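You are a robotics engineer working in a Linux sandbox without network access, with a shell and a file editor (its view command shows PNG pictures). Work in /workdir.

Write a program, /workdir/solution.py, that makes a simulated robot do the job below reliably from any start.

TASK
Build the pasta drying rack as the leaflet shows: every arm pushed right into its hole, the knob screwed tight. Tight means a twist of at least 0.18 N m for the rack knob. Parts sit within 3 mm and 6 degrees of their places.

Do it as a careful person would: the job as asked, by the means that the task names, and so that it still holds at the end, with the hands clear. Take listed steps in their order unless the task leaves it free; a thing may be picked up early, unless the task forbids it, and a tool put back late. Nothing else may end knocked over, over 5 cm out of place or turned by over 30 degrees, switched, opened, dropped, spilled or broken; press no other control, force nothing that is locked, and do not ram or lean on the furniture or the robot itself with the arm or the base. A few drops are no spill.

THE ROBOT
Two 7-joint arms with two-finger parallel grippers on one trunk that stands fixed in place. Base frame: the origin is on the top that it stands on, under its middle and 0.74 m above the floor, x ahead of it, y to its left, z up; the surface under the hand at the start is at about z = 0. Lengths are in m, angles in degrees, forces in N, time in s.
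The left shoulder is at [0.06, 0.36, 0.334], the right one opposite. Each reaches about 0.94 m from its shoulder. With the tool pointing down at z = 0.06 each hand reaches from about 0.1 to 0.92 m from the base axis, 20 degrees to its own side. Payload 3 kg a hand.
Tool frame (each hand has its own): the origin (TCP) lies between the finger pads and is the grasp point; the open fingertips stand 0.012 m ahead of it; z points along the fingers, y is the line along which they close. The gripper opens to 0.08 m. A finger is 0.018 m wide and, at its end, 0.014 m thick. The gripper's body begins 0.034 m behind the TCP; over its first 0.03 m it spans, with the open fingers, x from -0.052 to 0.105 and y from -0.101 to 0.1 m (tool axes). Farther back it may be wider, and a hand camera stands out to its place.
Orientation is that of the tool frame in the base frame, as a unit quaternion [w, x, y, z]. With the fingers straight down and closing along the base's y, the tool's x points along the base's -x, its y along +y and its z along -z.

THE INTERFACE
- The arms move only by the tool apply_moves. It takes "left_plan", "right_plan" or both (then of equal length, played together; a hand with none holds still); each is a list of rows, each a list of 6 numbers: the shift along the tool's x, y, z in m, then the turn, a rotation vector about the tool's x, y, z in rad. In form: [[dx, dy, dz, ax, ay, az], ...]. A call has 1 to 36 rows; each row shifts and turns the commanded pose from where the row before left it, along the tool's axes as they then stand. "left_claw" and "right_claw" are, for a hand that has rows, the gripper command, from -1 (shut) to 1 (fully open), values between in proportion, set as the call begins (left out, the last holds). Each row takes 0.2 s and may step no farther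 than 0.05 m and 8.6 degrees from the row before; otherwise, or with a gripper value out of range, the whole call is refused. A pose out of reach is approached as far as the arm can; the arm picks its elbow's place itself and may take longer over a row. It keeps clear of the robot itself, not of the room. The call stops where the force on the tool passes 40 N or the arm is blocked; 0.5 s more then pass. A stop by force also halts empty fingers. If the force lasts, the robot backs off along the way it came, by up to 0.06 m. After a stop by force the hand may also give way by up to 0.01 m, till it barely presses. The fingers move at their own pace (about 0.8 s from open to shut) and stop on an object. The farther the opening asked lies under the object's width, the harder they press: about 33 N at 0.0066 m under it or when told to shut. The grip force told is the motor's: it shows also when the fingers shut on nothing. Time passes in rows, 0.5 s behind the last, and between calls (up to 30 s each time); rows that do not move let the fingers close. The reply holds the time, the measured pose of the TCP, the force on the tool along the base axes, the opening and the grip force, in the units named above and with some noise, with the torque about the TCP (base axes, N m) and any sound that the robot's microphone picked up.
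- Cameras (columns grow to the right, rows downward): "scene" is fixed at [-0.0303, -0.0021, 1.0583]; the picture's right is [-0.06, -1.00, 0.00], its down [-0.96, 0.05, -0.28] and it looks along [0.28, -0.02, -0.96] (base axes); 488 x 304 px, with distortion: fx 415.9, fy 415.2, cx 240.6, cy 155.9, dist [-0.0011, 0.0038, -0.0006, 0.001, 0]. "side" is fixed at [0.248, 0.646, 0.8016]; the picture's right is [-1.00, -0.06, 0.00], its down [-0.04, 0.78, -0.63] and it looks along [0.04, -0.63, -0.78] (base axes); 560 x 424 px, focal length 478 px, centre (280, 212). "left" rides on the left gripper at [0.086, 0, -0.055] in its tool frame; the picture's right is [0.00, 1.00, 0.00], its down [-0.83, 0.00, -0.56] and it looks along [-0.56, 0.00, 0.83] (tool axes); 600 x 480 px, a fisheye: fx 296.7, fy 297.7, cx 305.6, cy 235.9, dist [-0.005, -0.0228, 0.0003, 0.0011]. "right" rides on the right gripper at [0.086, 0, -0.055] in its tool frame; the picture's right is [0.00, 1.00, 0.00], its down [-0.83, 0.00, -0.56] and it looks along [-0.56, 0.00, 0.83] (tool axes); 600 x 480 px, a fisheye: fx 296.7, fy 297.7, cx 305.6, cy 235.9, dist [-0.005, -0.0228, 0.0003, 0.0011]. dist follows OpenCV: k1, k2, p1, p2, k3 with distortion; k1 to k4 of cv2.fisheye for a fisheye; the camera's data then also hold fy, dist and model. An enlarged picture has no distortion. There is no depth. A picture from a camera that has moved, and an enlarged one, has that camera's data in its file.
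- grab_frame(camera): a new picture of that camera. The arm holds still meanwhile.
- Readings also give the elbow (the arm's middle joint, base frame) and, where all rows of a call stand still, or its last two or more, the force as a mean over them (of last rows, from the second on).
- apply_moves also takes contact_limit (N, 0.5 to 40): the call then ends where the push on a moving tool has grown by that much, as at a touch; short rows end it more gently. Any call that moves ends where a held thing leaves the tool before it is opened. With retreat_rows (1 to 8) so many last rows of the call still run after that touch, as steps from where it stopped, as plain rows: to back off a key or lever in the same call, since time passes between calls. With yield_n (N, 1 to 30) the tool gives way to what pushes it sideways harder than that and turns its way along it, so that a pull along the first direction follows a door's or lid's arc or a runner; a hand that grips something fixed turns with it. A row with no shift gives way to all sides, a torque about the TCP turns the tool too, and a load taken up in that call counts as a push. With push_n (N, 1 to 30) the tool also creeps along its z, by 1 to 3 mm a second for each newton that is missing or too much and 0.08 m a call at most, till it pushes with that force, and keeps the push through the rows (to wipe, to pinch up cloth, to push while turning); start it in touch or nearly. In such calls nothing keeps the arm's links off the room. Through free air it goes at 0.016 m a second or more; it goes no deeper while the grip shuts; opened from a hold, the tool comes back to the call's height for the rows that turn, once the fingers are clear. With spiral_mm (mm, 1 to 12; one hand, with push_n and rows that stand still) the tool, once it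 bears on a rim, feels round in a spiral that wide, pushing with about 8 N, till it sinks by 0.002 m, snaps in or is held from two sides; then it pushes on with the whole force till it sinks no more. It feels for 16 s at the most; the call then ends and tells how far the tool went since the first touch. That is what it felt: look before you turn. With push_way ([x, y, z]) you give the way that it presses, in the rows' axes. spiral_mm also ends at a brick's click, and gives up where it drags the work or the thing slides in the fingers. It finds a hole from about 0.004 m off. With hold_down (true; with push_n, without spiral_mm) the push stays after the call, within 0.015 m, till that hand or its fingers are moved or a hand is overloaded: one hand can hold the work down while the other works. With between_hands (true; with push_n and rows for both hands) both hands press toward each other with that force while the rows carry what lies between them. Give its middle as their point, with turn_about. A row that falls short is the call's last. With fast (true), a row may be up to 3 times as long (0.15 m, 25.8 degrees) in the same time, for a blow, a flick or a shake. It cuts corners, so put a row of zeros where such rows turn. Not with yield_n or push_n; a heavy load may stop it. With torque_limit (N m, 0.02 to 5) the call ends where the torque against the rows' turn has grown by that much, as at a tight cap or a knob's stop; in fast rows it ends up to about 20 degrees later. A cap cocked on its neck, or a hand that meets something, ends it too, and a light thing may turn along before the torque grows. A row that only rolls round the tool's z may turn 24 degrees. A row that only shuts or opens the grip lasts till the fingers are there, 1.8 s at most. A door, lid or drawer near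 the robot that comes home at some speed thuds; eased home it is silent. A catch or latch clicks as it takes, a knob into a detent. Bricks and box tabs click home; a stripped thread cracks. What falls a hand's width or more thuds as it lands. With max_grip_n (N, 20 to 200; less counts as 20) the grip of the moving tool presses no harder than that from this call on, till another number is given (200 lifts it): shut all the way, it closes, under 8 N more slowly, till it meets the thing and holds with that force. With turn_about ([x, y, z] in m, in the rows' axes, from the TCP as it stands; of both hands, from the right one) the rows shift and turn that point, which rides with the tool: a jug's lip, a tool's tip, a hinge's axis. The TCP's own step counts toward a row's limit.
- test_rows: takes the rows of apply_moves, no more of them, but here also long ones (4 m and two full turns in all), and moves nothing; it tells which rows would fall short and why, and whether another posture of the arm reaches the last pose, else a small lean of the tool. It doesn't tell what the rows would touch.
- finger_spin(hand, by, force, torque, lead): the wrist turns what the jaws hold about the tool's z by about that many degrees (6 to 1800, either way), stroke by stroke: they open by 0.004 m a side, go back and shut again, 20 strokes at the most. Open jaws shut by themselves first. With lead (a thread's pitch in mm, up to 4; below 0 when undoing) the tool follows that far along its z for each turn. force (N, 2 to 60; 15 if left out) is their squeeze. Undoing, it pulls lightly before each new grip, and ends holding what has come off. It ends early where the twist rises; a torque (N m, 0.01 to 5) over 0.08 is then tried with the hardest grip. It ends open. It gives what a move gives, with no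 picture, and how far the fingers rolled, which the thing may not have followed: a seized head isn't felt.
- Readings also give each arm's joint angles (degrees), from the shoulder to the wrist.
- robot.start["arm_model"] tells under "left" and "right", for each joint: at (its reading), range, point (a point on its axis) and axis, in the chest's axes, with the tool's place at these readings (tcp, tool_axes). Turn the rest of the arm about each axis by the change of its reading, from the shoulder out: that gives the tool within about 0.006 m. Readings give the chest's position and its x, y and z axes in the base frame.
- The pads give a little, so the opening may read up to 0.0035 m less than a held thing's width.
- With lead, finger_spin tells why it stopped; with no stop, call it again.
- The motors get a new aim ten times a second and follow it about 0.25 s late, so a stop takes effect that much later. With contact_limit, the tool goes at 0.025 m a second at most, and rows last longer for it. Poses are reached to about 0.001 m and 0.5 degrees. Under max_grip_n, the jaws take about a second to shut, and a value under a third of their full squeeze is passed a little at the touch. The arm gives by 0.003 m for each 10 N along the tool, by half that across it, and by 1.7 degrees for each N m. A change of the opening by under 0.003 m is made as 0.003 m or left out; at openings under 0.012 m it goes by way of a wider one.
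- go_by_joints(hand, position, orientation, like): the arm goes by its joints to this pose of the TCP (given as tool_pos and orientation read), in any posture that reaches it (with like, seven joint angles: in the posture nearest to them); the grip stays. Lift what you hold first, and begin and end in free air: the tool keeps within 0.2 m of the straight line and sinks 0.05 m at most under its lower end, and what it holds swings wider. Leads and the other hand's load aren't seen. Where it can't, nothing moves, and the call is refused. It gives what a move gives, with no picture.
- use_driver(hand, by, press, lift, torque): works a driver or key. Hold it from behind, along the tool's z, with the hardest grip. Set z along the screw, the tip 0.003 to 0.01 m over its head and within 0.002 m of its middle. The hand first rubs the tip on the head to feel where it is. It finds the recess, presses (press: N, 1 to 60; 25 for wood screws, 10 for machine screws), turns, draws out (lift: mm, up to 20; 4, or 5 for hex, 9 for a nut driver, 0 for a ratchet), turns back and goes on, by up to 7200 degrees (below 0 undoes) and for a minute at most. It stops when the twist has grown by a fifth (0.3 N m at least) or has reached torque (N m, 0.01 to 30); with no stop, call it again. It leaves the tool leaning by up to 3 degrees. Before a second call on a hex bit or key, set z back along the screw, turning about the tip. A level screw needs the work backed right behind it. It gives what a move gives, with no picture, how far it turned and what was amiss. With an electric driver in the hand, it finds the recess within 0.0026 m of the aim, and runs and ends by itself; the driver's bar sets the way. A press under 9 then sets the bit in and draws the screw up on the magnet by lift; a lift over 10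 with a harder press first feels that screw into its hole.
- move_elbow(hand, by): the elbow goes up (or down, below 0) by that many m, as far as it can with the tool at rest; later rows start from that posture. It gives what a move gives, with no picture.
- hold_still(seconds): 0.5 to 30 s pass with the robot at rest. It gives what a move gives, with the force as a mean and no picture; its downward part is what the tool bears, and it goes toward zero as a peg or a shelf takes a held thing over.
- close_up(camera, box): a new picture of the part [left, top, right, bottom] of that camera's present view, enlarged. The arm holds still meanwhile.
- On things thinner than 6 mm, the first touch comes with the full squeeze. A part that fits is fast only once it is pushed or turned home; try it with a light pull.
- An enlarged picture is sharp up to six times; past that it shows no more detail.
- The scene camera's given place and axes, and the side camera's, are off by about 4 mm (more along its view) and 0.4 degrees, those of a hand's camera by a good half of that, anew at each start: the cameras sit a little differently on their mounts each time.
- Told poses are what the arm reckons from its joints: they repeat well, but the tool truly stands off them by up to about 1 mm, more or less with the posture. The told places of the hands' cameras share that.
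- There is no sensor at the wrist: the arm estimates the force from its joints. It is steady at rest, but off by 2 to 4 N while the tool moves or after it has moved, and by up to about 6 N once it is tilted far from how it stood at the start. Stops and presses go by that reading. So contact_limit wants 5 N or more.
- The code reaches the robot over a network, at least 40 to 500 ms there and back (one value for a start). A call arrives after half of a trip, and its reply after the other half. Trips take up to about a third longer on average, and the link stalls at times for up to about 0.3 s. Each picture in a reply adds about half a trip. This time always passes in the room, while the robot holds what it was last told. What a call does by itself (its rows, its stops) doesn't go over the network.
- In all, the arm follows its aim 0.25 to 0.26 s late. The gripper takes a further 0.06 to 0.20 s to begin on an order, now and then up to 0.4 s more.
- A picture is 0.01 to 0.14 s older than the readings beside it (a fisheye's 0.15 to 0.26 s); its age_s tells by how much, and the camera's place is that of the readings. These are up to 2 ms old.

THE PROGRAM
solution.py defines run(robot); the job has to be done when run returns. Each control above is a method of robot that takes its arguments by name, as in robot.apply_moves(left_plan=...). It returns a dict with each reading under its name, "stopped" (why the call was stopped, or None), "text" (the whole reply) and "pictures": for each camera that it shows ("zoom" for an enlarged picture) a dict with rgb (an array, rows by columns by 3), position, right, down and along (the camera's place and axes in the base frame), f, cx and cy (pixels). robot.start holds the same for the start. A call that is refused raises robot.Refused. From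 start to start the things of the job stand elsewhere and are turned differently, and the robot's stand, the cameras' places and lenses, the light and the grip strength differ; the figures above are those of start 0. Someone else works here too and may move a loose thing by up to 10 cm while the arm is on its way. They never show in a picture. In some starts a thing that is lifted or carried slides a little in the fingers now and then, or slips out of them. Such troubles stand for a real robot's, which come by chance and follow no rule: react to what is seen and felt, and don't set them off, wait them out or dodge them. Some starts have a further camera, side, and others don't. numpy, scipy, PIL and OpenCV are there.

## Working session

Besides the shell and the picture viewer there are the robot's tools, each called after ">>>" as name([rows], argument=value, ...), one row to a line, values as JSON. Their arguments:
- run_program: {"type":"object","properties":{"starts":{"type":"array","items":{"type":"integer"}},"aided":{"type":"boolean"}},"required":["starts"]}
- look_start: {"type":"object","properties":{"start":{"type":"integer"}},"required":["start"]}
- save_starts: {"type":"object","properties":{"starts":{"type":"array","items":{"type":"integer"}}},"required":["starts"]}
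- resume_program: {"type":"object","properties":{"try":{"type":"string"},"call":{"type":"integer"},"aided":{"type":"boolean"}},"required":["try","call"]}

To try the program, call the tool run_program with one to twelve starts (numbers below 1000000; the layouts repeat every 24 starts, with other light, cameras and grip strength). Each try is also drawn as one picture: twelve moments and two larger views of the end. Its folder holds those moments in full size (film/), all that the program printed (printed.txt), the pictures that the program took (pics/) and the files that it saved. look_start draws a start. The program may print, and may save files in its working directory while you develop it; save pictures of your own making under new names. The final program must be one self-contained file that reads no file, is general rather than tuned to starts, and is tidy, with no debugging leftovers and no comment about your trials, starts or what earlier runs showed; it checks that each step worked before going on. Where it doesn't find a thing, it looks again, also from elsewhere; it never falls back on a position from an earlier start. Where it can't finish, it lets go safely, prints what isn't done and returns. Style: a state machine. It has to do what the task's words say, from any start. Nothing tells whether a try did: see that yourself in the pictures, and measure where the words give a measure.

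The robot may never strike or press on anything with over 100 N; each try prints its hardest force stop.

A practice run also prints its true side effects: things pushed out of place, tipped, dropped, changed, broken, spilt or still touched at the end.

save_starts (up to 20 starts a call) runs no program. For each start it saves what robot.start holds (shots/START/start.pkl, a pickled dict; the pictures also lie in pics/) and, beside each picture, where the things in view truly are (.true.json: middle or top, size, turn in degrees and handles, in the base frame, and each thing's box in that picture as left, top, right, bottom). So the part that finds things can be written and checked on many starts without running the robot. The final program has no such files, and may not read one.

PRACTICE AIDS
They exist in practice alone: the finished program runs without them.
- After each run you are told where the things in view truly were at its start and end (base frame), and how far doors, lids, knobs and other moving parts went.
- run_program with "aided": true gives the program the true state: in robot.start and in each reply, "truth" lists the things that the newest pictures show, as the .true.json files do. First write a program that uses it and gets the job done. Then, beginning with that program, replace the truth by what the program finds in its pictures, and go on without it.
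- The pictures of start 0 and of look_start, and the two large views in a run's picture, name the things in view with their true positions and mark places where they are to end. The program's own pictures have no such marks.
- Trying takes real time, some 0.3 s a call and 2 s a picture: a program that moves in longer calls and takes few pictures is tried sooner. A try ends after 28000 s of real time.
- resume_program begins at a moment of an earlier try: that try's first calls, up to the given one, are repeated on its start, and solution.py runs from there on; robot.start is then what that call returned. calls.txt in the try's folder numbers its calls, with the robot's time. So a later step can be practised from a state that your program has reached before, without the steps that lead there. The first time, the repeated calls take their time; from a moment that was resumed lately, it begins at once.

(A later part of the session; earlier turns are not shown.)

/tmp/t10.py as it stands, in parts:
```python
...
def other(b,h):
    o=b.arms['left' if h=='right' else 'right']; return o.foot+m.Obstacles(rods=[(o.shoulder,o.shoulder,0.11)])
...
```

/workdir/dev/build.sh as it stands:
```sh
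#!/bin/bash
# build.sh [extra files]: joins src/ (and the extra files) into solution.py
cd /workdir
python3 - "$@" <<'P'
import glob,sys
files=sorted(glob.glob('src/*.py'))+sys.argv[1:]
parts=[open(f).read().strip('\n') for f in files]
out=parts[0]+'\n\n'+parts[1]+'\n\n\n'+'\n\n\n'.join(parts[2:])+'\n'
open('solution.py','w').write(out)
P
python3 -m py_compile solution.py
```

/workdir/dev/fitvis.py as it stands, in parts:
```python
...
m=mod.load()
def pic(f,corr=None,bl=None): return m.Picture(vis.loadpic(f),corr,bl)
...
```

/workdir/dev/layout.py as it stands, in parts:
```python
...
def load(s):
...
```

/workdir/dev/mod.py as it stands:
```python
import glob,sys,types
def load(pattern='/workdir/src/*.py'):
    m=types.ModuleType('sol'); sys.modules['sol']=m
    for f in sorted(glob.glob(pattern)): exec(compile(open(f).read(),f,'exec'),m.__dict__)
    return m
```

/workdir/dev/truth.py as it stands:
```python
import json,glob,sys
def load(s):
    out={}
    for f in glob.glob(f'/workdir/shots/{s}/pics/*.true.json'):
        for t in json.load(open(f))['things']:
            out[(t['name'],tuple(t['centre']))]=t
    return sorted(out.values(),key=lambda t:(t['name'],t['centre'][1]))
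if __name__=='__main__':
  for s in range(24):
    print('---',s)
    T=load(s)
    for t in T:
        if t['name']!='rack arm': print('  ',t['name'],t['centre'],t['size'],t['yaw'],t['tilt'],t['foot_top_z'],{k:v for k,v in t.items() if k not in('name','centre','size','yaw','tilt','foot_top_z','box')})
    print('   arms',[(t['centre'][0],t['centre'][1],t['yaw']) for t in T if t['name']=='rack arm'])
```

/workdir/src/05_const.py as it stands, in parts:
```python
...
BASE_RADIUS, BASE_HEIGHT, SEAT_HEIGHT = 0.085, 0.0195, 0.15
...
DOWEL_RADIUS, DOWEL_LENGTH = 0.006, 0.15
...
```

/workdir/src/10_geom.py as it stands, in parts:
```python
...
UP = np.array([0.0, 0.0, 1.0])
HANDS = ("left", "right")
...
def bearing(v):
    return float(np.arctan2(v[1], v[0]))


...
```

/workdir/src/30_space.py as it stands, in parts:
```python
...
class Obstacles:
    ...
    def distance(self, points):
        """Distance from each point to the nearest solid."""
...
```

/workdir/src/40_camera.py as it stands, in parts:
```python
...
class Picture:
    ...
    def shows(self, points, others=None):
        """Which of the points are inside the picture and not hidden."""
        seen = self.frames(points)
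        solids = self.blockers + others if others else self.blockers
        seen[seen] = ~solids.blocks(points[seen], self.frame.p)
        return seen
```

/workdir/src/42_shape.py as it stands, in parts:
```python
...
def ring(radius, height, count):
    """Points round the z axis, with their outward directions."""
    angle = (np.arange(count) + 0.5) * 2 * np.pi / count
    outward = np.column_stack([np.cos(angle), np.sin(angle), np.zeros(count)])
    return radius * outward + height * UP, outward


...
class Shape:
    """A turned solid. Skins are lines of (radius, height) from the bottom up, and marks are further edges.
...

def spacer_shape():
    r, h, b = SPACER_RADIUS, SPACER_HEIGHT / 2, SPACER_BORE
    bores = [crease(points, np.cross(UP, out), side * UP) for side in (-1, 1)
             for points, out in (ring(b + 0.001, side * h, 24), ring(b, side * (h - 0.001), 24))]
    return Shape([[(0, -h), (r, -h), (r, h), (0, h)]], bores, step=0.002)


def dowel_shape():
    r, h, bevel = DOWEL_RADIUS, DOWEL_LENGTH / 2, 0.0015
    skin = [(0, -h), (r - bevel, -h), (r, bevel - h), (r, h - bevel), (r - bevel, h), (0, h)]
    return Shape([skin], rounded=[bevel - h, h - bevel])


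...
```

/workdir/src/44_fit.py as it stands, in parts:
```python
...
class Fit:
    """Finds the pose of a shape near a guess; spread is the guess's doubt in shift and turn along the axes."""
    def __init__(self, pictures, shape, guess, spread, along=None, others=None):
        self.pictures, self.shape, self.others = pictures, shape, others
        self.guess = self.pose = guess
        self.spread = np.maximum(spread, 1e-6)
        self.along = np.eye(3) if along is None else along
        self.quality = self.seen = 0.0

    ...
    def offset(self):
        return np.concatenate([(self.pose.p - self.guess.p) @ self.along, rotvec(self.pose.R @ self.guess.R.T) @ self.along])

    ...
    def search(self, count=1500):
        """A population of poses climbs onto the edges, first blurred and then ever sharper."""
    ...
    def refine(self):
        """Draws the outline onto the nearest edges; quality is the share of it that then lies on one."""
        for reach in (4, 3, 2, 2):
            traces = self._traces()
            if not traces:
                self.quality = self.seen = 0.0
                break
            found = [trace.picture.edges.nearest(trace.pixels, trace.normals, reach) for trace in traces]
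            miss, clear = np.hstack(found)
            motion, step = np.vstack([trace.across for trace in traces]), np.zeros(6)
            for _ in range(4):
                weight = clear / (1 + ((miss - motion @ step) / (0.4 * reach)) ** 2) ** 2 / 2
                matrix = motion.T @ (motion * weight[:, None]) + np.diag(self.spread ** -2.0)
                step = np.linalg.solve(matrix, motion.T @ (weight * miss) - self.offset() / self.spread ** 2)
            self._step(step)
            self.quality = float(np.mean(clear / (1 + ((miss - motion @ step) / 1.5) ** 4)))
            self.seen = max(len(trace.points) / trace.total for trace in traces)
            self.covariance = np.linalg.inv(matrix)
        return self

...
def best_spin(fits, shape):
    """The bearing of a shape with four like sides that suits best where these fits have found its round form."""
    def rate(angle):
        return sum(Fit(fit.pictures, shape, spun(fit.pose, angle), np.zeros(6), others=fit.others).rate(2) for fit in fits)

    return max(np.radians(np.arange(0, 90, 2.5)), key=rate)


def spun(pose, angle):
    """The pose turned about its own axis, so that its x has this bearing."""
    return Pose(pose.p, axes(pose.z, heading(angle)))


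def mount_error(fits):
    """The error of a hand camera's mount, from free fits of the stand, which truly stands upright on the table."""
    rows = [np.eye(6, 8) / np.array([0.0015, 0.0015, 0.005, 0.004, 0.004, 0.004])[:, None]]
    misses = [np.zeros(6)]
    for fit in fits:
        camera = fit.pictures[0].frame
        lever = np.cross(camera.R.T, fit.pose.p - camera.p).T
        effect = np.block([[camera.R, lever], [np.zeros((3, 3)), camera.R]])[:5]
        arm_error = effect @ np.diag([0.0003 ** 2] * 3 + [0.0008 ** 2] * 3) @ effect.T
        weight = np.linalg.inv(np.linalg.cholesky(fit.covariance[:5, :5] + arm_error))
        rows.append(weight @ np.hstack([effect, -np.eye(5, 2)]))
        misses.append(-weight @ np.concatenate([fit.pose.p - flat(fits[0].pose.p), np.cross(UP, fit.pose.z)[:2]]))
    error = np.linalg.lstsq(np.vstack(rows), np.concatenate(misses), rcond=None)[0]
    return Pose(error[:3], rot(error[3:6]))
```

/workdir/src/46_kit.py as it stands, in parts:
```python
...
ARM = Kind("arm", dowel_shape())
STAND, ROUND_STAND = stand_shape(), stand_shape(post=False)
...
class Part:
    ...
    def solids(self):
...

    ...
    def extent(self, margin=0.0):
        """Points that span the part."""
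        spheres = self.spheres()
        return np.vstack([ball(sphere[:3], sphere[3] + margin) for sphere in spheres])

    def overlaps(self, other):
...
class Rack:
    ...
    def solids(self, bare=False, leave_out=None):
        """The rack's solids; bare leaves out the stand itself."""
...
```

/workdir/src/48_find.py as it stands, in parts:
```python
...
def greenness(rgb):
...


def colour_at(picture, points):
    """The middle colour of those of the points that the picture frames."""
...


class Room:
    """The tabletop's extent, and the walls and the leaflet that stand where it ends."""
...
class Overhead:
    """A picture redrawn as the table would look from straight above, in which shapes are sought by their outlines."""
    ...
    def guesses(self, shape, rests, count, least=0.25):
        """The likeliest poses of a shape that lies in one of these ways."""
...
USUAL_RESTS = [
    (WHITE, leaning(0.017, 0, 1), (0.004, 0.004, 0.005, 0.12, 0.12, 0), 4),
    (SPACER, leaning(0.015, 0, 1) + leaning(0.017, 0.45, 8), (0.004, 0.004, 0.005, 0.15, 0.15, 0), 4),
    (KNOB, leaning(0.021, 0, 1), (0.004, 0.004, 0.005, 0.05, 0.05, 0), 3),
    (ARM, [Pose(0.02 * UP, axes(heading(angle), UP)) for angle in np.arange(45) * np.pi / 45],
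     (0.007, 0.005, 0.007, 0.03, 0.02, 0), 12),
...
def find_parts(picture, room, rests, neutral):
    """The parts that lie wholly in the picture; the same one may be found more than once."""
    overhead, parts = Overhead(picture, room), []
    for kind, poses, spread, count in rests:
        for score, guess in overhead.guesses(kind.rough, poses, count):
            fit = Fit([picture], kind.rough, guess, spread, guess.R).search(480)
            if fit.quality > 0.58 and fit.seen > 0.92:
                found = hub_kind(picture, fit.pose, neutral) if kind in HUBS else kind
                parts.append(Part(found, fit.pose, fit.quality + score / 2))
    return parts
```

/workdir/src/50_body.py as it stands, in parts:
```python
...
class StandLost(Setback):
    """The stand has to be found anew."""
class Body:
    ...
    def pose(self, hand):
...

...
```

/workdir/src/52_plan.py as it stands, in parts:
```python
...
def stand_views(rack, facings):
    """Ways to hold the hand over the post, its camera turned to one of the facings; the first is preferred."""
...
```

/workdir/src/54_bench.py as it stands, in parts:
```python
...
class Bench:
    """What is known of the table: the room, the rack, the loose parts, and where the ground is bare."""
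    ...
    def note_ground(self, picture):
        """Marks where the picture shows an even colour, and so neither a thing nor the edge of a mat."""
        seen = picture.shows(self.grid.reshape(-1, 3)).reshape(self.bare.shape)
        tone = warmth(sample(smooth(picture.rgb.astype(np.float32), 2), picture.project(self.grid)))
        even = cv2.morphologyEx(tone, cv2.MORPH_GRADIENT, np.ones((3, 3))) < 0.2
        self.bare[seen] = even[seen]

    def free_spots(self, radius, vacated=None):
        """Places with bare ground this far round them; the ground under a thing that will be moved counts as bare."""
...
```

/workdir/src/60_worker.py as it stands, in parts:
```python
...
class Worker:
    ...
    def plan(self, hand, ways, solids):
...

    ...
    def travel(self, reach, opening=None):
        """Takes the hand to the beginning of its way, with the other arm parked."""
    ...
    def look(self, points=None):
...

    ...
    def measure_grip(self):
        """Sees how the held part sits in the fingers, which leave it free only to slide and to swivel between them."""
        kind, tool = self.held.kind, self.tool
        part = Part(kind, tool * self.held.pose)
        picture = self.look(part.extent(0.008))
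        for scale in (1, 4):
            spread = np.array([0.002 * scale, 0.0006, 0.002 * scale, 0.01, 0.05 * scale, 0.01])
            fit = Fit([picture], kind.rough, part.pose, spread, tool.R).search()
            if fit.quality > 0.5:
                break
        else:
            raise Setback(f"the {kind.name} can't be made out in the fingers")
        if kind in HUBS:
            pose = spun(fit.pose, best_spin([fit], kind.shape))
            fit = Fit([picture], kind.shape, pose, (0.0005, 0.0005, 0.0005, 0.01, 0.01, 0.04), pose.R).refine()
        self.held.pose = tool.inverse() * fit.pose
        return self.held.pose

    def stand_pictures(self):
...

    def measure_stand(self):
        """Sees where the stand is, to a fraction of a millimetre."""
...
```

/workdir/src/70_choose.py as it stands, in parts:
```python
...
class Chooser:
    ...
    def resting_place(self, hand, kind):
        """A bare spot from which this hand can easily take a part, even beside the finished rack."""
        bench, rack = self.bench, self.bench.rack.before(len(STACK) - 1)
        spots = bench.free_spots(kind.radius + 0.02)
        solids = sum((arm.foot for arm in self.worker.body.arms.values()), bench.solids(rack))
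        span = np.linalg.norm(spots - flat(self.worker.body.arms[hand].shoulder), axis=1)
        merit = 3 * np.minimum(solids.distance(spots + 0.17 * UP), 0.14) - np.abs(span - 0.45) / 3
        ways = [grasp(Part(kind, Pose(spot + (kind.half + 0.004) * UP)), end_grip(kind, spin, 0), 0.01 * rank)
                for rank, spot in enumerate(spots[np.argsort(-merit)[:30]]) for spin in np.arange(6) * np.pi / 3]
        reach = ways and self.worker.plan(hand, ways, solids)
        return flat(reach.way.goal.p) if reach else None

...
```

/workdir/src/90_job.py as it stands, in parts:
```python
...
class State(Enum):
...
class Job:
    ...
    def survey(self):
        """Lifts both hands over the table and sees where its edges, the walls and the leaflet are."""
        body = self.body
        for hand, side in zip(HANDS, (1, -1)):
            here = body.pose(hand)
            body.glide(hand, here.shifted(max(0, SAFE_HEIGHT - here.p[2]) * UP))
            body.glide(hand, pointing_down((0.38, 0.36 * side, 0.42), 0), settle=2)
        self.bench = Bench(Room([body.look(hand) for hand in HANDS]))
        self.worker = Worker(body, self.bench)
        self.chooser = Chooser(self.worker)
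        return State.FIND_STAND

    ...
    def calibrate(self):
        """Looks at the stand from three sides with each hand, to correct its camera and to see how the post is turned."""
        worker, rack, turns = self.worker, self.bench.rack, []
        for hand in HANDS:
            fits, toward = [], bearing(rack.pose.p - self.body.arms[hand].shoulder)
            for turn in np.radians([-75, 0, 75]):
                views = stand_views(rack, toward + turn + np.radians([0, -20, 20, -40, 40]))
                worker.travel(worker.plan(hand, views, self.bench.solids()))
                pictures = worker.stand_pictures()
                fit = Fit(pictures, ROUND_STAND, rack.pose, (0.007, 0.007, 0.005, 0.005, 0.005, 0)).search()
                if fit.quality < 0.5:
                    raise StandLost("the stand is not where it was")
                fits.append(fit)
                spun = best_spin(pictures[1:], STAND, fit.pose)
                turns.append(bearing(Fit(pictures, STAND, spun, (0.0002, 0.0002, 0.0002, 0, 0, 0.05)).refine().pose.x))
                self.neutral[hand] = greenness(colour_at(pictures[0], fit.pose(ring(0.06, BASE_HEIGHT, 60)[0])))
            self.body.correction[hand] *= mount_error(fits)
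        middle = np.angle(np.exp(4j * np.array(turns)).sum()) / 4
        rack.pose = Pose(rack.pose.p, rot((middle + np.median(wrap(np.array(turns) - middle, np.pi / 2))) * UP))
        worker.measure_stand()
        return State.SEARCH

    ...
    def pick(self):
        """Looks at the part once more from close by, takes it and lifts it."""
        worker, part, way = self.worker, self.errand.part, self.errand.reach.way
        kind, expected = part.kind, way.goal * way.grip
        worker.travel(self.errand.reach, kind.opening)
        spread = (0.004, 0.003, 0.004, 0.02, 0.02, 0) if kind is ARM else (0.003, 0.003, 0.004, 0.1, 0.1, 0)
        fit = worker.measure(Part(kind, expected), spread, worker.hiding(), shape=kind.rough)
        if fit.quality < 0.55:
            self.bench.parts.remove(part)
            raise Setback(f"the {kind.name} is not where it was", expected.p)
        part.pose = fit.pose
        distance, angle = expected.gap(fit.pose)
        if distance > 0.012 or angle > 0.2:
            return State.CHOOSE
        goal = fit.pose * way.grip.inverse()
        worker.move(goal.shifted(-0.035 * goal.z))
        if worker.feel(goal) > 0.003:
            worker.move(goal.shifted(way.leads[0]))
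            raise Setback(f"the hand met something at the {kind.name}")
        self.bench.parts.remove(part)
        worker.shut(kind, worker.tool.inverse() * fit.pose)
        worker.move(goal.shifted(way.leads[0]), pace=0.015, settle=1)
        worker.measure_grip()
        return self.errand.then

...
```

View /workdir/dev/v.png

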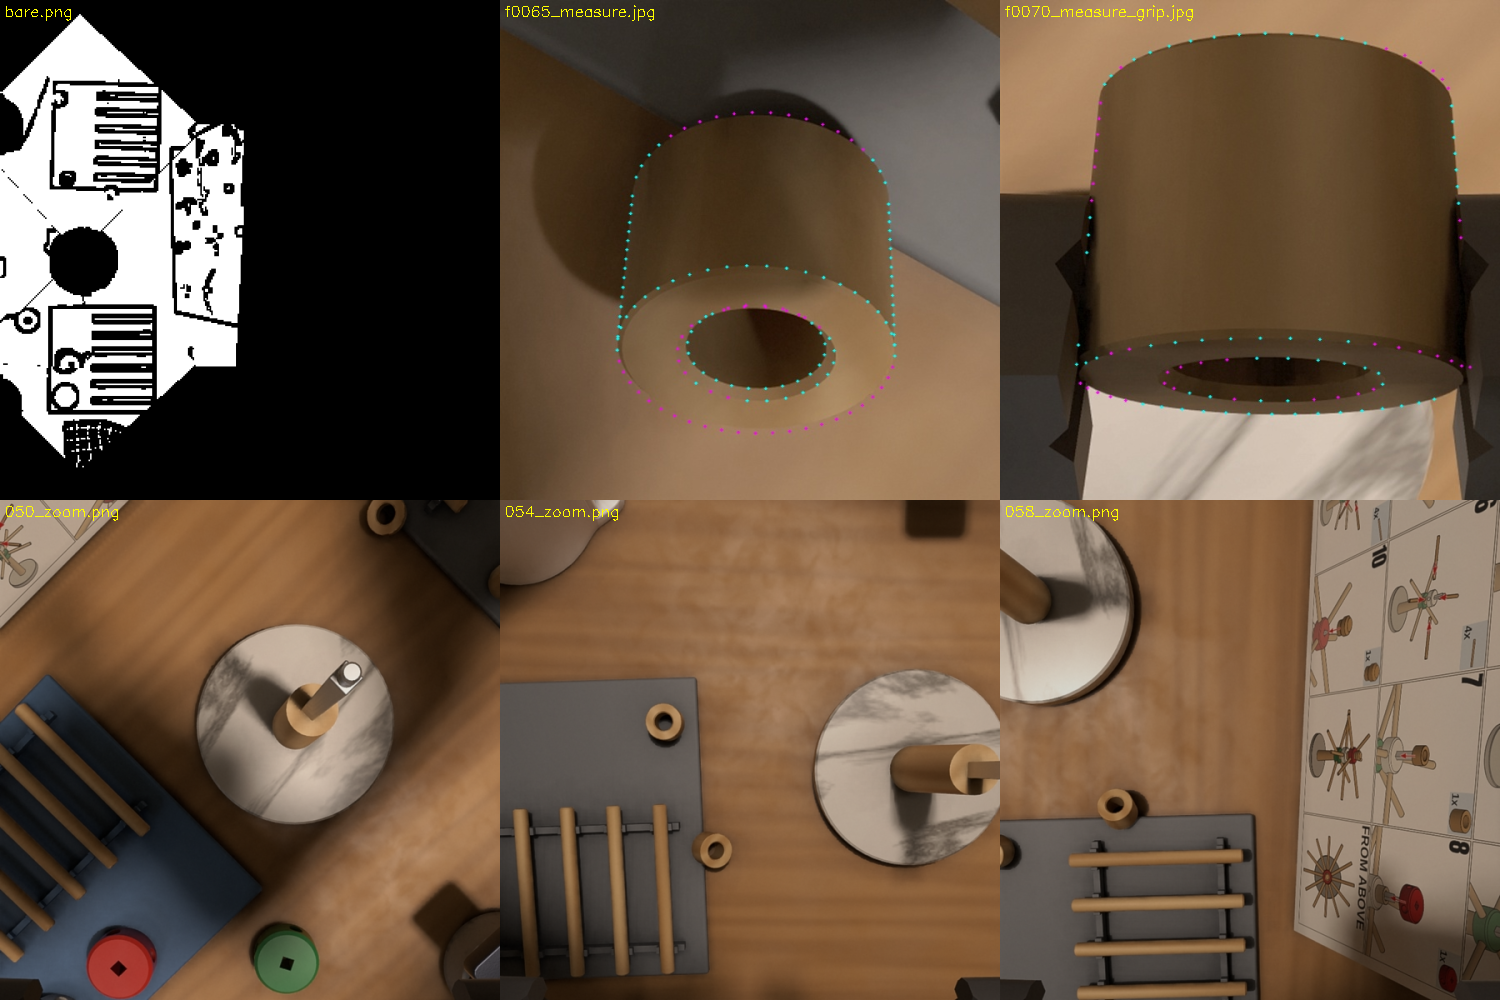

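```bash
cd /workdir && python3 - <<'P'
import re
f='src/44_fit.py'; s=open(f).read()
s=s.replace("""            self.quality = float(np.mean(clear / (1 + ((miss - motion @ step) / 1.5) ** 4)))
""","""            hits = clear / (1 + ((miss - motion @ step) / 1.5) ** 4)
            height = (np.vstack([trace.points for trace in traces]) - self.pose.p) @ self.pose.z
            self.quality = float(hits.mean())
            self.ends = min(np.mean(hits[end]) if end.any() else 0.0
                            for end in (height < self.shape.bottom + 0.002, height > self.shape.top - 0.002))
""")
s=s.replace("self.quality = self.seen = 0.0","self.quality = self.ends = self.seen = 0.0")
open(f,'w').write(s)
P
cat > /tmp/t16.py <<'P'
from fitvis import *
import layout,truth,glob
for run,s,sl in (('020_start19',19,slice(15,23)),('016_start0',0,slice(0,30)),('016_start14',14,slice(0,30))):
  b,room,rack,parts=layout.load(s); good=[];bad=[]
  for f in sorted(glob.glob(f'/workdir/runs/{run}/pics/*_zoom.png'))[sl]:
    p=pic(f); o=m.Overhead(p,room); kind,poses,spread,count=m.USUAL_RESTS[3]
    for sc,g in o.guesses(kind.rough,poses,count):
        F=m.Fit([p],kind.rough,g,spread,g.R).search(480)
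        if F.quality>0.5 and F.seen>0.92:
            near=min(parts,key=lambda q:np.linalg.norm(q.pose.p-F.pose.p)); e=(F.pose.p-near.pose.p)*1e3
            (bad if np.linalg.norm(e)>10 else good).append((round(F.quality,2),round(float(F.ends),2),round(float(sc),2))+((e.round().tolist(),) if np.linalg.norm(e)>10 else ()))
  print(run,'good',sorted(good,key=lambda t:t[1])); print('bad',sorted(bad,key=lambda t:t[1]))
P
./py /tmp/t16.py
```

```text
020_start19 good [(0.85, 0.52, 0.64), (0.87, 0.52, 0.47), (0.88, 0.59, 0.51), (0.88, 0.6, 0.66), (0.83, 0.62, 0.67), (0.83, 0.62, 0.52), (0.88, 0.62, 0.49), (0.8, 0.63, 0.63), (0.82, 0.63, 0.5), (0.88, 0.64, 0.62), (0.85, 0.65, 0.68), (0.86, 0.66, 0.53), (0.75, 0.66, 0.59), (0.76, 0.66, 0.55), (0.75, 0.69, 0.58), (0.76, 0.7, 0.66), (0.87, 0.72, 0.77), (0.77, 0.73, 0.62), (0.72, 0.74, 0.7), (0.77, 0.74, 0.58), (0.72, 0.74, 0.56), (0.77, 0.74, 0.47), (0.82, 0.74, 0.65), (0.9, 0.77, 0.85), (0.94, 0.77, 0.81), (0.79, 0.8, 0.76), (0.79, 0.81, 0.56), (0.72, 0.83, 0.57), (0.78, 0.83, 0.49), (0.79, 0.86, 0.44), (0.8, 0.87, 0.86), (0.87, 0.87, 0.82), (0.92, 0.87, 0.63), (0.87, 0.87, 0.58), (0.86, 0.87, 0.57), (0.85, 0.87, 0.53), (0.96, 0.88, 0.57), (0.96, 0.88, 0.52), (0.96, 0.88, 0.5), (0.82, 0.88, 0.41), (0.92, 0.88, 0.83), (0.96, 0.89, 0.84), (0.96, 0.89, 0.48), (0.84, 0.89, 0.8), (0.77, 0.91, 0.49), (0.94, 0.91, 0.41), (0.94, 0.97, 0.81)]
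bad [(0.78, 0.0, 0.42, [9.0, 5.0, -15.0]), (0.83, 0.0, 0.41, [-7.0, 6.0, -17.0]), (0.54, 0.0, 0.55, [-27.0, -1.0, -6.0]), (0.59, 0.0, 0.52, [33.0, -0.0, -9.0]), (0.53, 0.0, 0.49, [36.0, -0.0, -5.0]), (0.54, 0.07, 0.42, [-29.0, -52.0, -3.0]), (0.5, 0.07, 0.47, [8.0, -31.0, -4.0]), (0.71, 0.08, 0.45, [9.0, -3.0, -7.0]), (0.55, 0.1, 0.45, [-28.0, -51.0, 1.0]), (0.68, 0.16, 0.48, [11.0, -0.0, -2.0]), (0.53, 0.17, 0.37, [-217.0, -35.0, 8.0]), (0.62, 0.49, 0.52, [80.0, 3.0, -9.0])]
016_start0 good [(0.63, 0.0, 0.35), (0.77, 0.0, 0.59), (0.62, 0.0, 0.61), (0.77, 0.02, 0.42), (0.79, 0.06, 0.6), (0.8, 0.1, 0.55), (0.81, 0.27, 0.68), (0.52, 0.27, 0.59), (0.8, 0.29, 0.74), (0.81, 0.32, 0.67), (0.78, 0.34, 0.67), (0.79, 0.42, 0.65), (0.84, 0.49, 0.63), (0.65, 0.49, 0.62), (0.85, 0.5, 0.66), (0.86, 0.51, 0.73), (0.82, 0.51, 0.71), (0.84, 0.52, 0.66), (0.85, 0.53, 0.79), (0.64, 0.55, 0.62), (0.87, 0.56, 0.72), (0.64, 0.56, 0.33), (0.85, 0.57, 0.8), (0.83, 0.57, 0.46), (0.85, 0.58, 0.64), (0.71, 0.58, 0.78), (0.86, 0.58, 0.74), (0.68, 0.58, 0.49), (0.68, 0.58, 0.42), (0.7, 0.58, 0.78), (0.86, 0.58, 0.73), (0.67, 0.58, 0.5), (0.68, 0.58, 0.41), (0.85, 0.59, 0.67), (0.8, 0.59, 0.64), (0.88, 0.6, 0.72), (0.73, 0.61, 0.65), (0.77, 0.62, 0.69), (0.79, 0.62, 0.7), (0.88, 0.64, 0.55), (0.77, 0.64, 0.54), (0.78, 0.64, 0.7), (0.74, 0.64, 0.55), (0.84, 0.65, 0.73), (0.69, 0.65, 0.64), (0.67, 0.65, 0.41), (0.77, 0.65, 0.39), (0.8, 0.66, 0.78), (0.81, 0.66, 0.62), (0.8, 0.66, 0.47), (0.87, 0.66, 0.59), (0.8, 0.68, 0.7), (0.75, 0.69, 0.79), (0.78, 0.7, 0.74), (0.75, 0.7, 0.39), (0.91, 0.71, 0.46), (0.81, 0.72, 0.67), (0.89, 0.73, 0.8), (0.93, 0.74, 0.76), (0.86, 0.74, 0.78), (0.91, 0.75, 0.7), (0.92, 0.76, 0.78), (0.77, 0.76, 0.65), (0.76, 0.76, 0.42), (0.86, 0.76, 0.62), (0.87, 0.78, 0.74), (0.8,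 0.78, 0.67), (0.86, 0.78, 0.81), (0.91, 0.78, 0.58), (0.86, 0.78, 0.59), (0.86, 0.78, 0.64), (0.92, 0.79, 0.54), (0.82, 0.79, 0.77), (0.9, 0.79, 0.61), (0.91, 0.79, 0.53), (0.84, 0.79, 0.79), (0.9, 0.79, 0.72), (0.91, 0.8, 0.71), (0.72, 0.8, 0.74), (0.87, 0.8, 0.74), (0.73, 0.8, 0.58), (0.93, 0.81, 0.77), (0.91, 0.81, 0.81), (0.8, 0.81, 0.74), (0.86, 0.82, 0.49), (0.89, 0.82, 0.55), (0.8, 0.82, 0.54), (0.88, 0.82, 0.75), (0.95, 0.84, 0.8), (0.92, 0.84, 0.7), (0.94, 0.85, 0.81), (0.79, 0.86, 0.58), (0.93, 0.86, 0.78), (0.93, 0.86, 0.66), (0.91, 0.89, 0.62), (0.74, 0.89, 0.53), (0.96, 0.91, 0.76), (0.95, 0.91, 0.77), (0.74, 0.92, 0.74), (0.9, 0.93, 0.62), (0.96, 0.95, 0.78), (0.95, 0.95, 0.62), (0.91, 0.96, 0.77), (0.92, 0.96, 0.77), (0.92, 0.96, 0.81), (0.92, 0.96, 0.58), (0.92, 0.97, 0.45), (0.97, 0.98, 0.77), (0.97, 0.98, 0.46), (0.94, 0.98, 0.81), (0.98, 0.99, 0.78)]
bad [(0.72, 0.0, 0.45, [-3.0, -9.0, -13.0]), (0.71, 0.0, 0.45, [2.0, -9.0, -14.0]), (0.67, 0.0, 0.61, [-32.0, -2.0, -9.0]), (0.63, 0.0, 0.55, [-33.0, -4.0, -9.0]), (0.81, 0.0, 0.49, [3.0, -11.0, -16.0]), (0.67, 0.0, 0.6, [-32.0, -2.0, -9.0]), (0.84, 0.0, 0.5, [-4.0, -11.0, -16.0]), (0.52, 0.0, 0.45, [52.0, -5.0, -8.0]), (0.51, 0.0, 0.44, [8.0, 18.0, -13.0]), (0.51, 0.0, 0.42, [3.0, -25.0, -4.0]), (0.8, 0.0, 0.54, [3.0, 1.0, -14.0]), (0.52, 0.0, 0.5, [42.0, 0.0, -7.0]), (0.79, 0.0, 0.55, [7.0, 5.0, -12.0]), (0.84, 0.0, 0.52, [3.0, 2.0, -16.0]), (0.54, 0.0, 0.51, [43.0, 0.0, -9.0]), (0.57, 0.0, 0.49, [41.0, 4.0, -8.0]), (0.51, 0.0, 0.45, [48.0, 1.0, -7.0]), (0.54, 0.0, 0.46, [4.0, -38.0, -2.0]), (0.51, 0.0, 0.45, [8.0, 18.0, -12.0]), (0.57, 0.0, 0.48, [46.0, -0.0, -10.0]), (0.54, 0.0, 0.49, [41.0, -0.0, -12.0]), (0.52, 0.0, 0.45, [53.0, 4.0, -8.0]), (0.71, 0.0, 0.47, [17.0, 4.0, -15.0]), (0.5, 0.0, 0.45, [52.0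, 4.0, -8.0]), (0.58, 0.0, 0.45, [43.0, 4.0, -12.0]), (0.76, 0.0, 0.56, [8.0, 5.0, -14.0]), (0.63, 0.0, 0.55, [-2.0, 5.0, -10.0]), (0.81, 0.0, 0.55, [8.0, 5.0, -14.0]), (0.7, 0.0, 0.63, [6.0, -16.0, -14.0]), (0.68, 0.0, 0.59, [-5.0, -17.0, -15.0]), (0.79, 0.0, 0.58, [6.0, 16.0, -21.0]), (0.79, 0.0, 0.55, [5.0, -17.0, -14.0]), (0.79, 0.0, 0.55, [6.0, -15.0, -15.0]), (0.7, 0.0, 0.61, [-5.0, -17.0, -15.0]), (0.55, 0.0, 0.47, [5.0, -26.0, -4.0]), (0.84, 0.0, 0.59, [6.0, -16.0, -13.0]), (0.84, 0.0, 0.57, [6.0, 16.0, -21.0]), (0.84, 0.0, 0.56, [5.0, 14.0, -18.0]), (0.83, 0.0, 0.56, [5.0, -17.0, -12.0]), (0.81, 0.01, 0.54, [-5.0, -18.0, -14.0]), (0.5, 0.02, 0.48, [3.0, 24.0, -4.0]), (0.54, 0.03, 0.47, [4.0, -38.0, -2.0]), (0.51, 0.06, 0.3, [6.0, -26.0, -12.0]), (0.5, 0.06, 0.42, [133.0, -1.0, -0.0]), (0.5, 0.07, 0.51, [-73.0, 11.0, 11.0]), (0.57, 0.07, 0.48, [131.0, -125.0, -5.0]), (0.84, 0.08, 0.4, [-2.0, -6.0, -13.0]), (0.86, 0.08, 0.41, [-2.0, -7.0, -13.0]), (0.54, 0.18, 0.49, [127.0, -121.0, -3.0]), (0.65, 0.19, 0.56, [6.0, 7.0, -4.0]), (0.59, 0.22, 0.43, [127.0, -125.0, -2.0]), (0.86, 0.51, 0.58, [2.0, -5.0, -9.0]), (0.58, 0.56, 0.61, [6.0, -11.0, -2.0]), (0.53, 0.76, 0.41, [-108.0, -42.0, 7.0])]
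016_start14 good [(0.63, 0.27, 0.48), (0.63, 0.27, 0.47), (0.64, 0.29, 0.46), (0.52, 0.31, 0.81), (0.51, 0.32, 0.82), (0.67, 0.33, 0.69), (0.52, 0.35, 0.66), (0.83, 0.36, 0.65), (0.82, 0.36, 0.64), (0.86, 0.37, 0.62), (0.75, 0.37, 0.48), (0.7, 0.37, 0.7), (0.57, 0.37, 0.61), (0.56, 0.38, 0.59), (0.67, 0.4, 0.69), (0.83, 0.4, 0.79), (0.88, 0.4, 0.72), (0.85, 0.41, 0.62), (0.66, 0.41, 0.74), (0.68, 0.41, 0.75), (0.87, 0.42, 0.64), (0.59, 0.42, 0.73), (0.59, 0.42, 0.74), (0.54, 0.43, 0.63), (0.84, 0.44, 0.76), (0.75, 0.45, 0.7), (0.56, 0.45, 0.72), (0.74, 0.45, 0.69), (0.87, 0.46, 0.66), (0.56, 0.46, 0.7), (0.79, 0.47, 0.6), (0.55, 0.47, 0.66), (0.82, 0.47, 0.71), (0.89, 0.48, 0.67), (0.57, 0.48, 0.69), (0.77, 0.48, 0.53), (0.65, 0.48, 0.51), (0.91, 0.48, 0.79), (0.89, 0.49, 0.57), (0.83, 0.49, 0.61), (0.77, 0.49, 0.74), (0.78, 0.5, 0.73), (0.68, 0.5, 0.75), (0.7, 0.51, 0.72), (0.74, 0.52, 0.49), (0.79, 0.52, 0.52), (0.8, 0.52, 0.46), (0.8, 0.53, 0.73), (0.75, 0.53, 0.62), (0.73, 0.53, 0.61), (0.73, 0.53, 0.46), (0.88, 0.54, 0.78), (0.68, 0.55, 0.49), (0.88, 0.55, 0.78), (0.69, 0.56, 0.6), (0.9, 0.56, 0.73), (0.67, 0.57, 0.76), (0.65, 0.57, 0.84), (0.76, 0.57, 0.66), (0.81, 0.57, 0.55), (0.89, 0.58, 0.64), (0.69, 0.58, 0.78), (0.7, 0.58, 0.64), (0.83, 0.58, 0.66), (0.89, 0.6, 0.75), (0.9, 0.6, 0.76), (0.89, 0.6, 0.62), (0.67, 0.6, 0.74), (0.85, 0.6, 0.76), (0.62, 0.61, 0.83), (0.81, 0.61, 0.79), (0.71, 0.61, 0.77), (0.88, 0.62, 0.68), (0.86, 0.62, 0.75), (0.86, 0.62, 0.56), (0.78, 0.63, 0.62), (0.79, 0.63, 0.63), (0.8, 0.63, 0.46), (0.88, 0.63, 0.54), (0.86, 0.63, 0.8), (0.86, 0.63, 0.68), (0.87, 0.64, 0.63), (0.94, 0.64, 0.81), (0.71, 0.65, 0.8), (0.83, 0.65, 0.68), (0.72, 0.65, 0.59), (0.7, 0.66, 0.74), (0.86, 0.66, 0.66), (0.86, 0.66, 0.52), (0.62, 0.67, 0.82), (0.87, 0.67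, 0.64), (0.89, 0.68, 0.85), (0.83, 0.68, 0.64), (0.65, 0.68, 0.79), (0.64, 0.68, 0.59), (0.84, 0.69, 0.76), (0.85, 0.71, 0.68), (0.59, 0.71, 0.8), (0.87, 0.71, 0.81), (0.87, 0.71, 0.78), (0.88, 0.71, 0.68), (0.87, 0.71, 0.64), (0.85, 0.72, 0.62), (0.85, 0.72, 0.49), (0.95, 0.72, 0.79), (0.89, 0.73, 0.65), (0.91, 0.74, 0.8), (0.91, 0.74, 0.68), (0.72, 0.74, 0.53), (0.74, 0.75, 0.7), (0.92, 0.76, 0.82), (0.96, 0.76, 0.82), (0.91, 0.77, 0.68), (0.75, 0.78, 0.45), (0.91, 0.79, 0.81), (0.96, 0.79, 0.57), (0.86, 0.8, 0.57), (0.78, 0.8, 0.45), (0.78, 0.81, 0.63), (0.79, 0.81, 0.65), (0.79, 0.81, 0.46), (0.8, 0.82, 0.67), (0.81, 0.82, 0.45), (0.93, 0.84, 0.81), (0.93, 0.84, 0.7), (0.74, 0.86, 0.65), (0.79, 0.87, 0.65), (0.71, 0.88, 0.68), (0.93, 0.88, 0.82), (0.75, 0.9, 0.48), (0.96, 0.9, 0.79), (0.96, 0.94, 0.79)]
bad [(0.59, 0.0, 0.45, [-30.0, 0.0, -4.0]), (0.72, 0.0, 0.61, [5.0, 19.0, 5.0]), (0.73, 0.0, 0.59, [5.0, 19.0, 6.0]), (0.62, 0.0, 0.62, [-8.0, 290.0, -4.0]), (0.65, 0.0, 0.6, [15.0, 279.0, -8.0]), (0.74, 0.0, 0.58, [15.0, 280.0, -10.0]), (0.72, 0.0, 0.57, [2.0, 280.0, -10.0]), (0.66, 0.0, 0.54, [55.0, 280.0, -8.0]), (0.62, 0.0, 0.54, [79.0, 280.0, -9.0]), (0.66, 0.0, 0.54, [25.0, 280.0, -10.0]), (0.68, 0.0, 0.53, [-14.0, 280.0, -9.0]), (0.62, 0.0, 0.52, [15.0, 290.0, -3.0]), (0.61, 0.0, 0.46, [-44.0, 280.0, -7.0]), (0.57, 0.0, 0.58, [14.0, 280.0, -8.0]), (0.5, 0.0, 0.56, [132.0, 279.0, -11.0]), (0.71, 0.0, 0.54, [13.0, 1.0, -2.0]), (0.57, 0.0, 0.6, [14.0, 280.0, -8.0]), (0.56, 0.0, 0.57, [1.0, 280.0, -8.0]), (0.53, 0.0, 0.54, [56.0, 280.0, -14.0]), (0.81, 0.0, 0.46, [5.0, -6.0, -17.0]), (0.51, 0.0, 0.47, [36.0, -5.0, -7.0]), (0.51, 0.0, 0.47, [41.0, 4.0, -9.0]), (0.54, 0.0, 0.46, [-31.0, -1.0, -6.0]), (0.58, 0.0, 0.5, [21.0, -6.0, -12.0]), (0.54, 0.0, 0.49, [35.0, -6.0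, -8.0]), (0.52, 0.0, 0.4, [38.0, -9.0, -12.0]), (0.52, 0.0, 0.4, [-52.0, -2.0, -7.0]), (0.76, 0.0, 0.5, [4.0, -7.0, -16.0]), (0.55, 0.0, 0.49, [25.0, -8.0, -9.0]), (0.59, 0.0, 0.6, [7.0, 18.0, -22.0]), (0.52, 0.0, 0.47, [24.0, -11.0, -7.0]), (0.56, 0.0, 0.49, [30.0, -10.0, -7.0]), (0.52, 0.0, 0.47, [28.0, -10.0, -7.0]), (0.68, 0.0, 0.45, [19.0, 9.0, -13.0]), (0.74, 0.0, 0.6, [-32.0, -5.0, -7.0]), (0.52, 0.0, 0.51, [36.0, 36.0, -1.0]), (0.58, 0.0, 0.46, [-162.0, 103.0, 6.0]), (0.68, 0.0, 0.61, [-32.0, -5.0, -8.0]), (0.69, 0.0, 0.6, [-33.0, -5.0, -8.0]), (0.7, 0.0, 0.63, [-33.0, -5.0, -7.0]), (0.58, 0.01, 0.61, [5.0, 12.0, -15.0]), (0.66, 0.01, 0.45, [20.0, 9.0, -12.0]), (0.68, 0.01, 0.45, [7.0, -16.0, -15.0]), (0.69, 0.01, 0.45, [8.0, -16.0, -15.0]), (0.68, 0.01, 0.59, [-0.0, -10.0, -9.0]), (0.51, 0.01, 0.51, [36.0, 36.0, -1.0]), (0.61, 0.04, 0.51, [-220.0, -64.0, -0.0]), (0.54, 0.04, 0.49, [23.0, -5.0, -11.0]), (0.55, 0.05, 0.49, [32.0, -10.0, -7.0]), (0.52, 0.06, 0.47, [32.0, -11.0, -6.0]), (0.64, 0.07, 0.51, [-242.0, -72.0, 1.0]), (0.61, 0.07, 0.61, [19.0, -9.0, -15.0]), (0.62, 0.07, 0.62, [19.0, -9.0, -15.0]), (0.75, 0.07, 0.69, [-1.0, -18.0, 8.0]), (0.51, 0.07, 0.56, [171.0, 279.0, -8.0]), (0.59, 0.07, 0.65, [0.0, 10.0, -13.0]), (0.58, 0.07, 0.43, [-29.0, -1.0, 2.0]), (0.67, 0.08, 0.6, [-29.0, -1.0, -6.0]), (0.68, 0.08, 0.59, [-29.0, 0.0, -5.0]), (0.65, 0.08, 0.5, [-25.0, -3.0, -10.0]), (0.6, 0.09, 0.57, [206.0, 280.0, -15.0]), (0.55, 0.09, 0.56, [202.0, 279.0, -7.0]), (0.55, 0.09, 0.57, [201.0, 279.0, -6.0]), (0.56, 0.09, 0.59, [1.0, 12.0, -14.0]), (0.57, 0.09, 0.47, [30.0, -10.0, -6.0]), (0.79, 0.09, 0.59, [-0.0, -11.0, -9.0]), (0.55, 0.1, 0.5, [-13.0, -2.0, -6.0]), (0.57, 0.11, 0.59, [1.0, 11.0, -13.0]), (0.67, 0.11, 0.42, [-20.0, -17.0, -14.0]), (0.53, 0.12, 0.44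, [-29.0, -1.0, -5.0]), (0.73, 0.13, 0.62, [18.0, -14.0, -15.0]), (0.81, 0.13, 0.6, [-1.0, -9.0, -8.0]), (0.74, 0.14, 0.66, [5.0, -19.0, 7.0]), (0.76, 0.14, 0.65, [5.0, -19.0, 7.0]), (0.53, 0.14, 0.6, [0.0, 11.0, -14.0]), (0.8, 0.14, 0.37, [-3.0, -11.0, -17.0]), (0.7, 0.14, 0.44, [8.0, -18.0, -15.0]), (0.57, 0.15, 0.54, [1.0, 12.0, -14.0]), (0.59, 0.15, 0.59, [219.0, 7.0, -5.0]), (0.65, 0.17, 0.7, [4.0, -20.0, -10.0]), (0.86, 0.17, 0.64, [-0.0, -8.0, -10.0]), (0.75, 0.19, 0.76, [6.0, -15.0, -13.0]), (0.59, 0.2, 0.54, [5.0, 20.0, -6.0]), (0.76, 0.21, 0.59, [-1.0, -10.0, -8.0]), (0.74, 0.22, 0.62, [-23.0, 291.0, -5.0]), (0.74, 0.22, 0.61, [-23.0, 290.0, -4.0]), (0.82, 0.22, 0.67, [-1.0, -8.0, -8.0]), (0.62, 0.22, 0.62, [194.0, 19.0, -2.0]), (0.61, 0.23, 0.55, [190.0, -17.0, 3.0]), (0.63, 0.24, 0.63, [194.0, 19.0, -2.0]), (0.7, 0.28, 0.52, [5.0, -8.0, -6.0]), (0.61, 0.29, 0.59, [4.0, 18.0, -4.0]), (0.71, 0.29, 0.53, [6.0, -9.0, -6.0]), (0.7, 0.29, 0.45, [5.0, -8.0, -5.0]), (0.7, 0.3, 0.52, [6.0, -9.0, -5.0]), (0.84, 0.34, 0.66, [-1.0, -8.0, -7.0]), (0.82, 0.45, 0.69, [6.0, 10.0, -7.0]), (0.67, 0.45, 0.46, [-24.0, 18.0, -5.0]), (0.62, 0.48, 0.67, [4.0, -10.0, -6.0]), (0.67, 0.48, 0.42, [-26.0, 15.0, -8.0]), (0.71, 0.48, 0.42, [-23.0, 8.0, -15.0]), (0.64, 0.51, 0.66, [3.0, -9.0, -6.0]), (0.79, 0.53, 0.65, [5.0, 13.0, -2.0]), (0.67, 0.53, 0.46, [-24.0, 18.0, -5.0]), (0.64, 0.56, 0.69, [3.0, -9.0, -6.0]), (0.84, 0.57, 0.72, [6.0, 10.0, -7.0]), (0.86, 0.6, 0.69, [5.0, 10.0, -7.0]), (0.82, 0.6, 0.67, [5.0, 10.0, -6.0]), (0.81, 0.63, 0.66, [5.0, 11.0, -5.0]), (0.81, 0.64, 0.78, [6.0, 8.0, -10.0]), (0.81, 0.64, 0.68, [6.0, 8.0, -10.0]), (0.87, 0.69, 0.67, [5.0, 9.0, -7.0]), (0.64, 0.72, 0.69, [4.0, -10.0, -6.0])]
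```

```bash
cd /workdir && python3 - <<'P'
def sub(f,a,b,n=1):
    s=open(f).read(); assert s.count(a)>=1,(f,a); open(f,'w').write(s.replace(a,b))
sub('src/48_find.py',"if fit.quality > 0.58 and fit.seen > 0.92:","if fit.quality > 0.58 and fit.seen > 0.92 and (kind is not ARM or fit.ends > 0.25):")
sub('src/46_kit.py','''        spheres = self.spheres()
        return bool((other.solids().distance(spheres[:, :3]) < spheres[:, 3] - 0.006).any())
''','''        """Whether the two are at one place as seen from above; arms may lie across each other."""
        if self.kind is other.kind is ARM and abs(self.pose.z @ other.pose.z) < 0.98:
            return False
        spheres = self.spheres()
        points = spheres[:, :3] + (other.pose.p[2] - self.pose.p[2]) * UP
        return bool((other.solids().distance(points) < spheres[:, 3] - 0.004).any())
''')
sub('src/42_shape.py','''    return Shape([[(0, -h), (r, -h), (r, h), (0, h)]], bores, step=0.002)''',
'''    return Shape([bevelled(r, h, 0.0007)], bores, rounded=[0.0007 - h, h - 0.0007], step=0.002)''')
sub('src/42_shape.py','''    r, h, bevel = DOWEL_RADIUS, DOWEL_LENGTH / 2, 0.0015
    skin = [(0, -h), (r - bevel, -h), (r, bevel - h), (r, h - bevel), (r - bevel, h), (0, h)]
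    return Shape([skin], rounded=[bevel - h, h - bevel])
''','''    h = DOWEL_LENGTH / 2
    return Shape([bevelled(DOWEL_RADIUS, h, 0.0015)], rounded=[0.0015 - h, h - 0.0015])
''')
sub('src/42_shape.py','''def spacer_shape():''','''def bevelled(r, h, bevel):
    return [(0, -h), (r - bevel, -h), (r, bevel - h), (r, h - bevel), (r - bevel, h), (0, h)]


def spacer_shape():''')
sub('src/54_bench.py','''        seen = picture.shows(self.grid.reshape(-1, 3)).reshape(self.bare.shape)
''','''        seen = picture.shows(self.grid.reshape(-1, 3)).reshape(self.bare.shape)
        seen = cv2.erode(seen.astype(np.uint8), np.ones((5, 5))) > 0
''')
sub('src/70_choose.py','bench.free_spots(kind.radius + 0.02)','bench.free_spots(kind.radius + 0.014)')
sub('src/90_job.py','''        self.bench = Bench(Room([body.look(hand) for hand in HANDS]))
''','''        pictures = [body.look(hand) for hand in HANDS]
        self.bench = Bench(Room(pictures))
        for picture in pictures:
            self.bench.note_ground(picture)
''')
s=open('src/90_job.py').read()
a=s.index('        worker, rack, turns = self.worker'); b=s.index('        worker.measure_stand()\n        return State.SEARCH')
s=s[:a]+'''        worker, rack, fits = self.worker, self.bench.rack, []
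        for hand in HANDS:
            toward = bearing(rack.pose.p - self.body.arms[hand].shoulder)
            for turn in np.radians([-60, 0, 60]):
                views = stand_views(rack, toward + turn + np.radians([0, -20, 20, -40, 40]))
                worker.travel(worker.plan(hand, views, self.bench.solids()))
                pictures = worker.stand_pictures()
                fit = Fit(pictures, ROUND_STAND, rack.pose, (0.007, 0.007, 0.005, 0.005, 0.005, 0)).search()
                if fit.quality < 0.5:
                    raise StandLost("the stand is not where it was")
                fits.append(fit)
                self.neutral[hand] = greenness(colour_at(pictures[0], fit.pose(ring(0.06, BASE_HEIGHT, 60)[0])))
            self.body.correction[hand] *= mount_error(fits[-3:])
        rack.pose = spun(rack.pose, post_bearing(fits))
'''+s[b:]
open('src/90_job.py','w').write(s)
sub('src/44_fit.py','''def mount_error(fits):''','''def post_bearing(fits):
    """How the square post is turned, from fits of the stand's round form in several views."""
    rough, doubt = best_spin(fits, STAND), (0.0003, 0.0003, 0.0003, 0.001, 0.001, 0.05)
    fits = [Fit(fit.pictures, STAND, spun(fit.pose, rough), doubt).refine() for fit in fits]
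    return rough + np.average([fit.offset()[5] for fit in fits], weights=[1 / fit.covariance[5, 5] for fit in fits])


def mount_error(fits):''')
sub('src/90_job.py','if fit.quality < 0.55:','if fit.quality < 0.45:')
sub('src/60_worker.py','if fit.quality > 0.5:\n                break','if fit.quality > 0.42:\n                break')
P
dev/build.sh dev/hook.py
```

```text
(no output)
```

>>> run_program(starts=[19], aided=true)

```text
start 19: the program ran to its end; ended at 128 s after 73 calls; force stops 0; side effects: rack spacer1 is still touched; picture: runs/021_start19/film.png
truly, at the start (base frame, m): pasta rack stand middle [0.29, -0.016, 0.141], turned -179.0 degrees; green rack hub middle [0.146, 0.134, 0.013], turned 118.0 degrees; rack arm middle [0.39, 0.34, 0.024], turned 0.0 degrees; rack arm middle [0.396, -0.234, 0.024], turned 2.0 degrees; rack arm middle [0.39, 0.3, 0.024], turned 0.0 degrees; rack arm middle [0.397, -0.273, 0.024], turned 2.0 degrees; rack spacer middle [0.251, -0.23, 0.019], turned -111.0 degrees; white rack hub middle [0.248, 0.33, 0.021], turned -60.0 degrees; rack arm middle [0.39, 0.26, 0.024], turned 0.0 degrees; rack arm middle [0.398, -0.313, 0.024], turned 2.0 degrees; rack arm middle [0.39, 0.22, 0.024], turned 0.0 degrees; rack arm middle [0.4, -0.353, 0.024], turned 2.0 degrees; rack spacer middle [0.361, -0.192, 0.016], turned 17.0 degrees; red rack hub middle [0.248, 0.24, 0.021], turned -30.0 degrees; rack arm middle [0.39, 0.18, 0.024], turned 0.0 degrees; rack arm middle [0.401, -0.393, 0.024], turned 2.0 degrees
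truly, at the end (base frame, m): pasta rack stand middle [0.29, -0.016, 0.141], turned -179.0 degrees; green rack hub middle [0.146, 0.134, 0.013], turned 118.0 degrees; rack arm middle [0.39, 0.34, 0.024], turned 0.0 degrees; rack arm middle [0.396, -0.234, 0.024], turned 2.0 degrees; rack arm middle [0.39, 0.3, 0.024], turned 0.0 degrees; rack arm middle [0.397, -0.273, 0.024], turned 2.0 degrees; rack spacer middle [0.251, -0.231, 0.094], turned -111.0 degrees; white rack hub middle [0.248, 0.33, 0.021], turned -60.0 degrees; rack arm middle [0.39, 0.26, 0.024], turned 0.0 degrees; rack arm middle [0.398, -0.313, 0.024], turned 2.0 degrees; rack arm middle [0.39, 0.22, 0.024], turned 0.0 degrees; rack arm middle [0.4, -0.353, 0.024], turned 2.0 degrees; rack spacer middle [0.361, -0.192, 0.016], turned 17.0 degrees; red rack hub middle [0.248, 0.24, 0.021], turned -30.0 degrees; rack arm middle [0.39, 0.18, 0.024], turned 0.0 degrees; rack arm middle [0.401, -0.393, 0.024], turned 2.0 degrees
there is no bare spot
```

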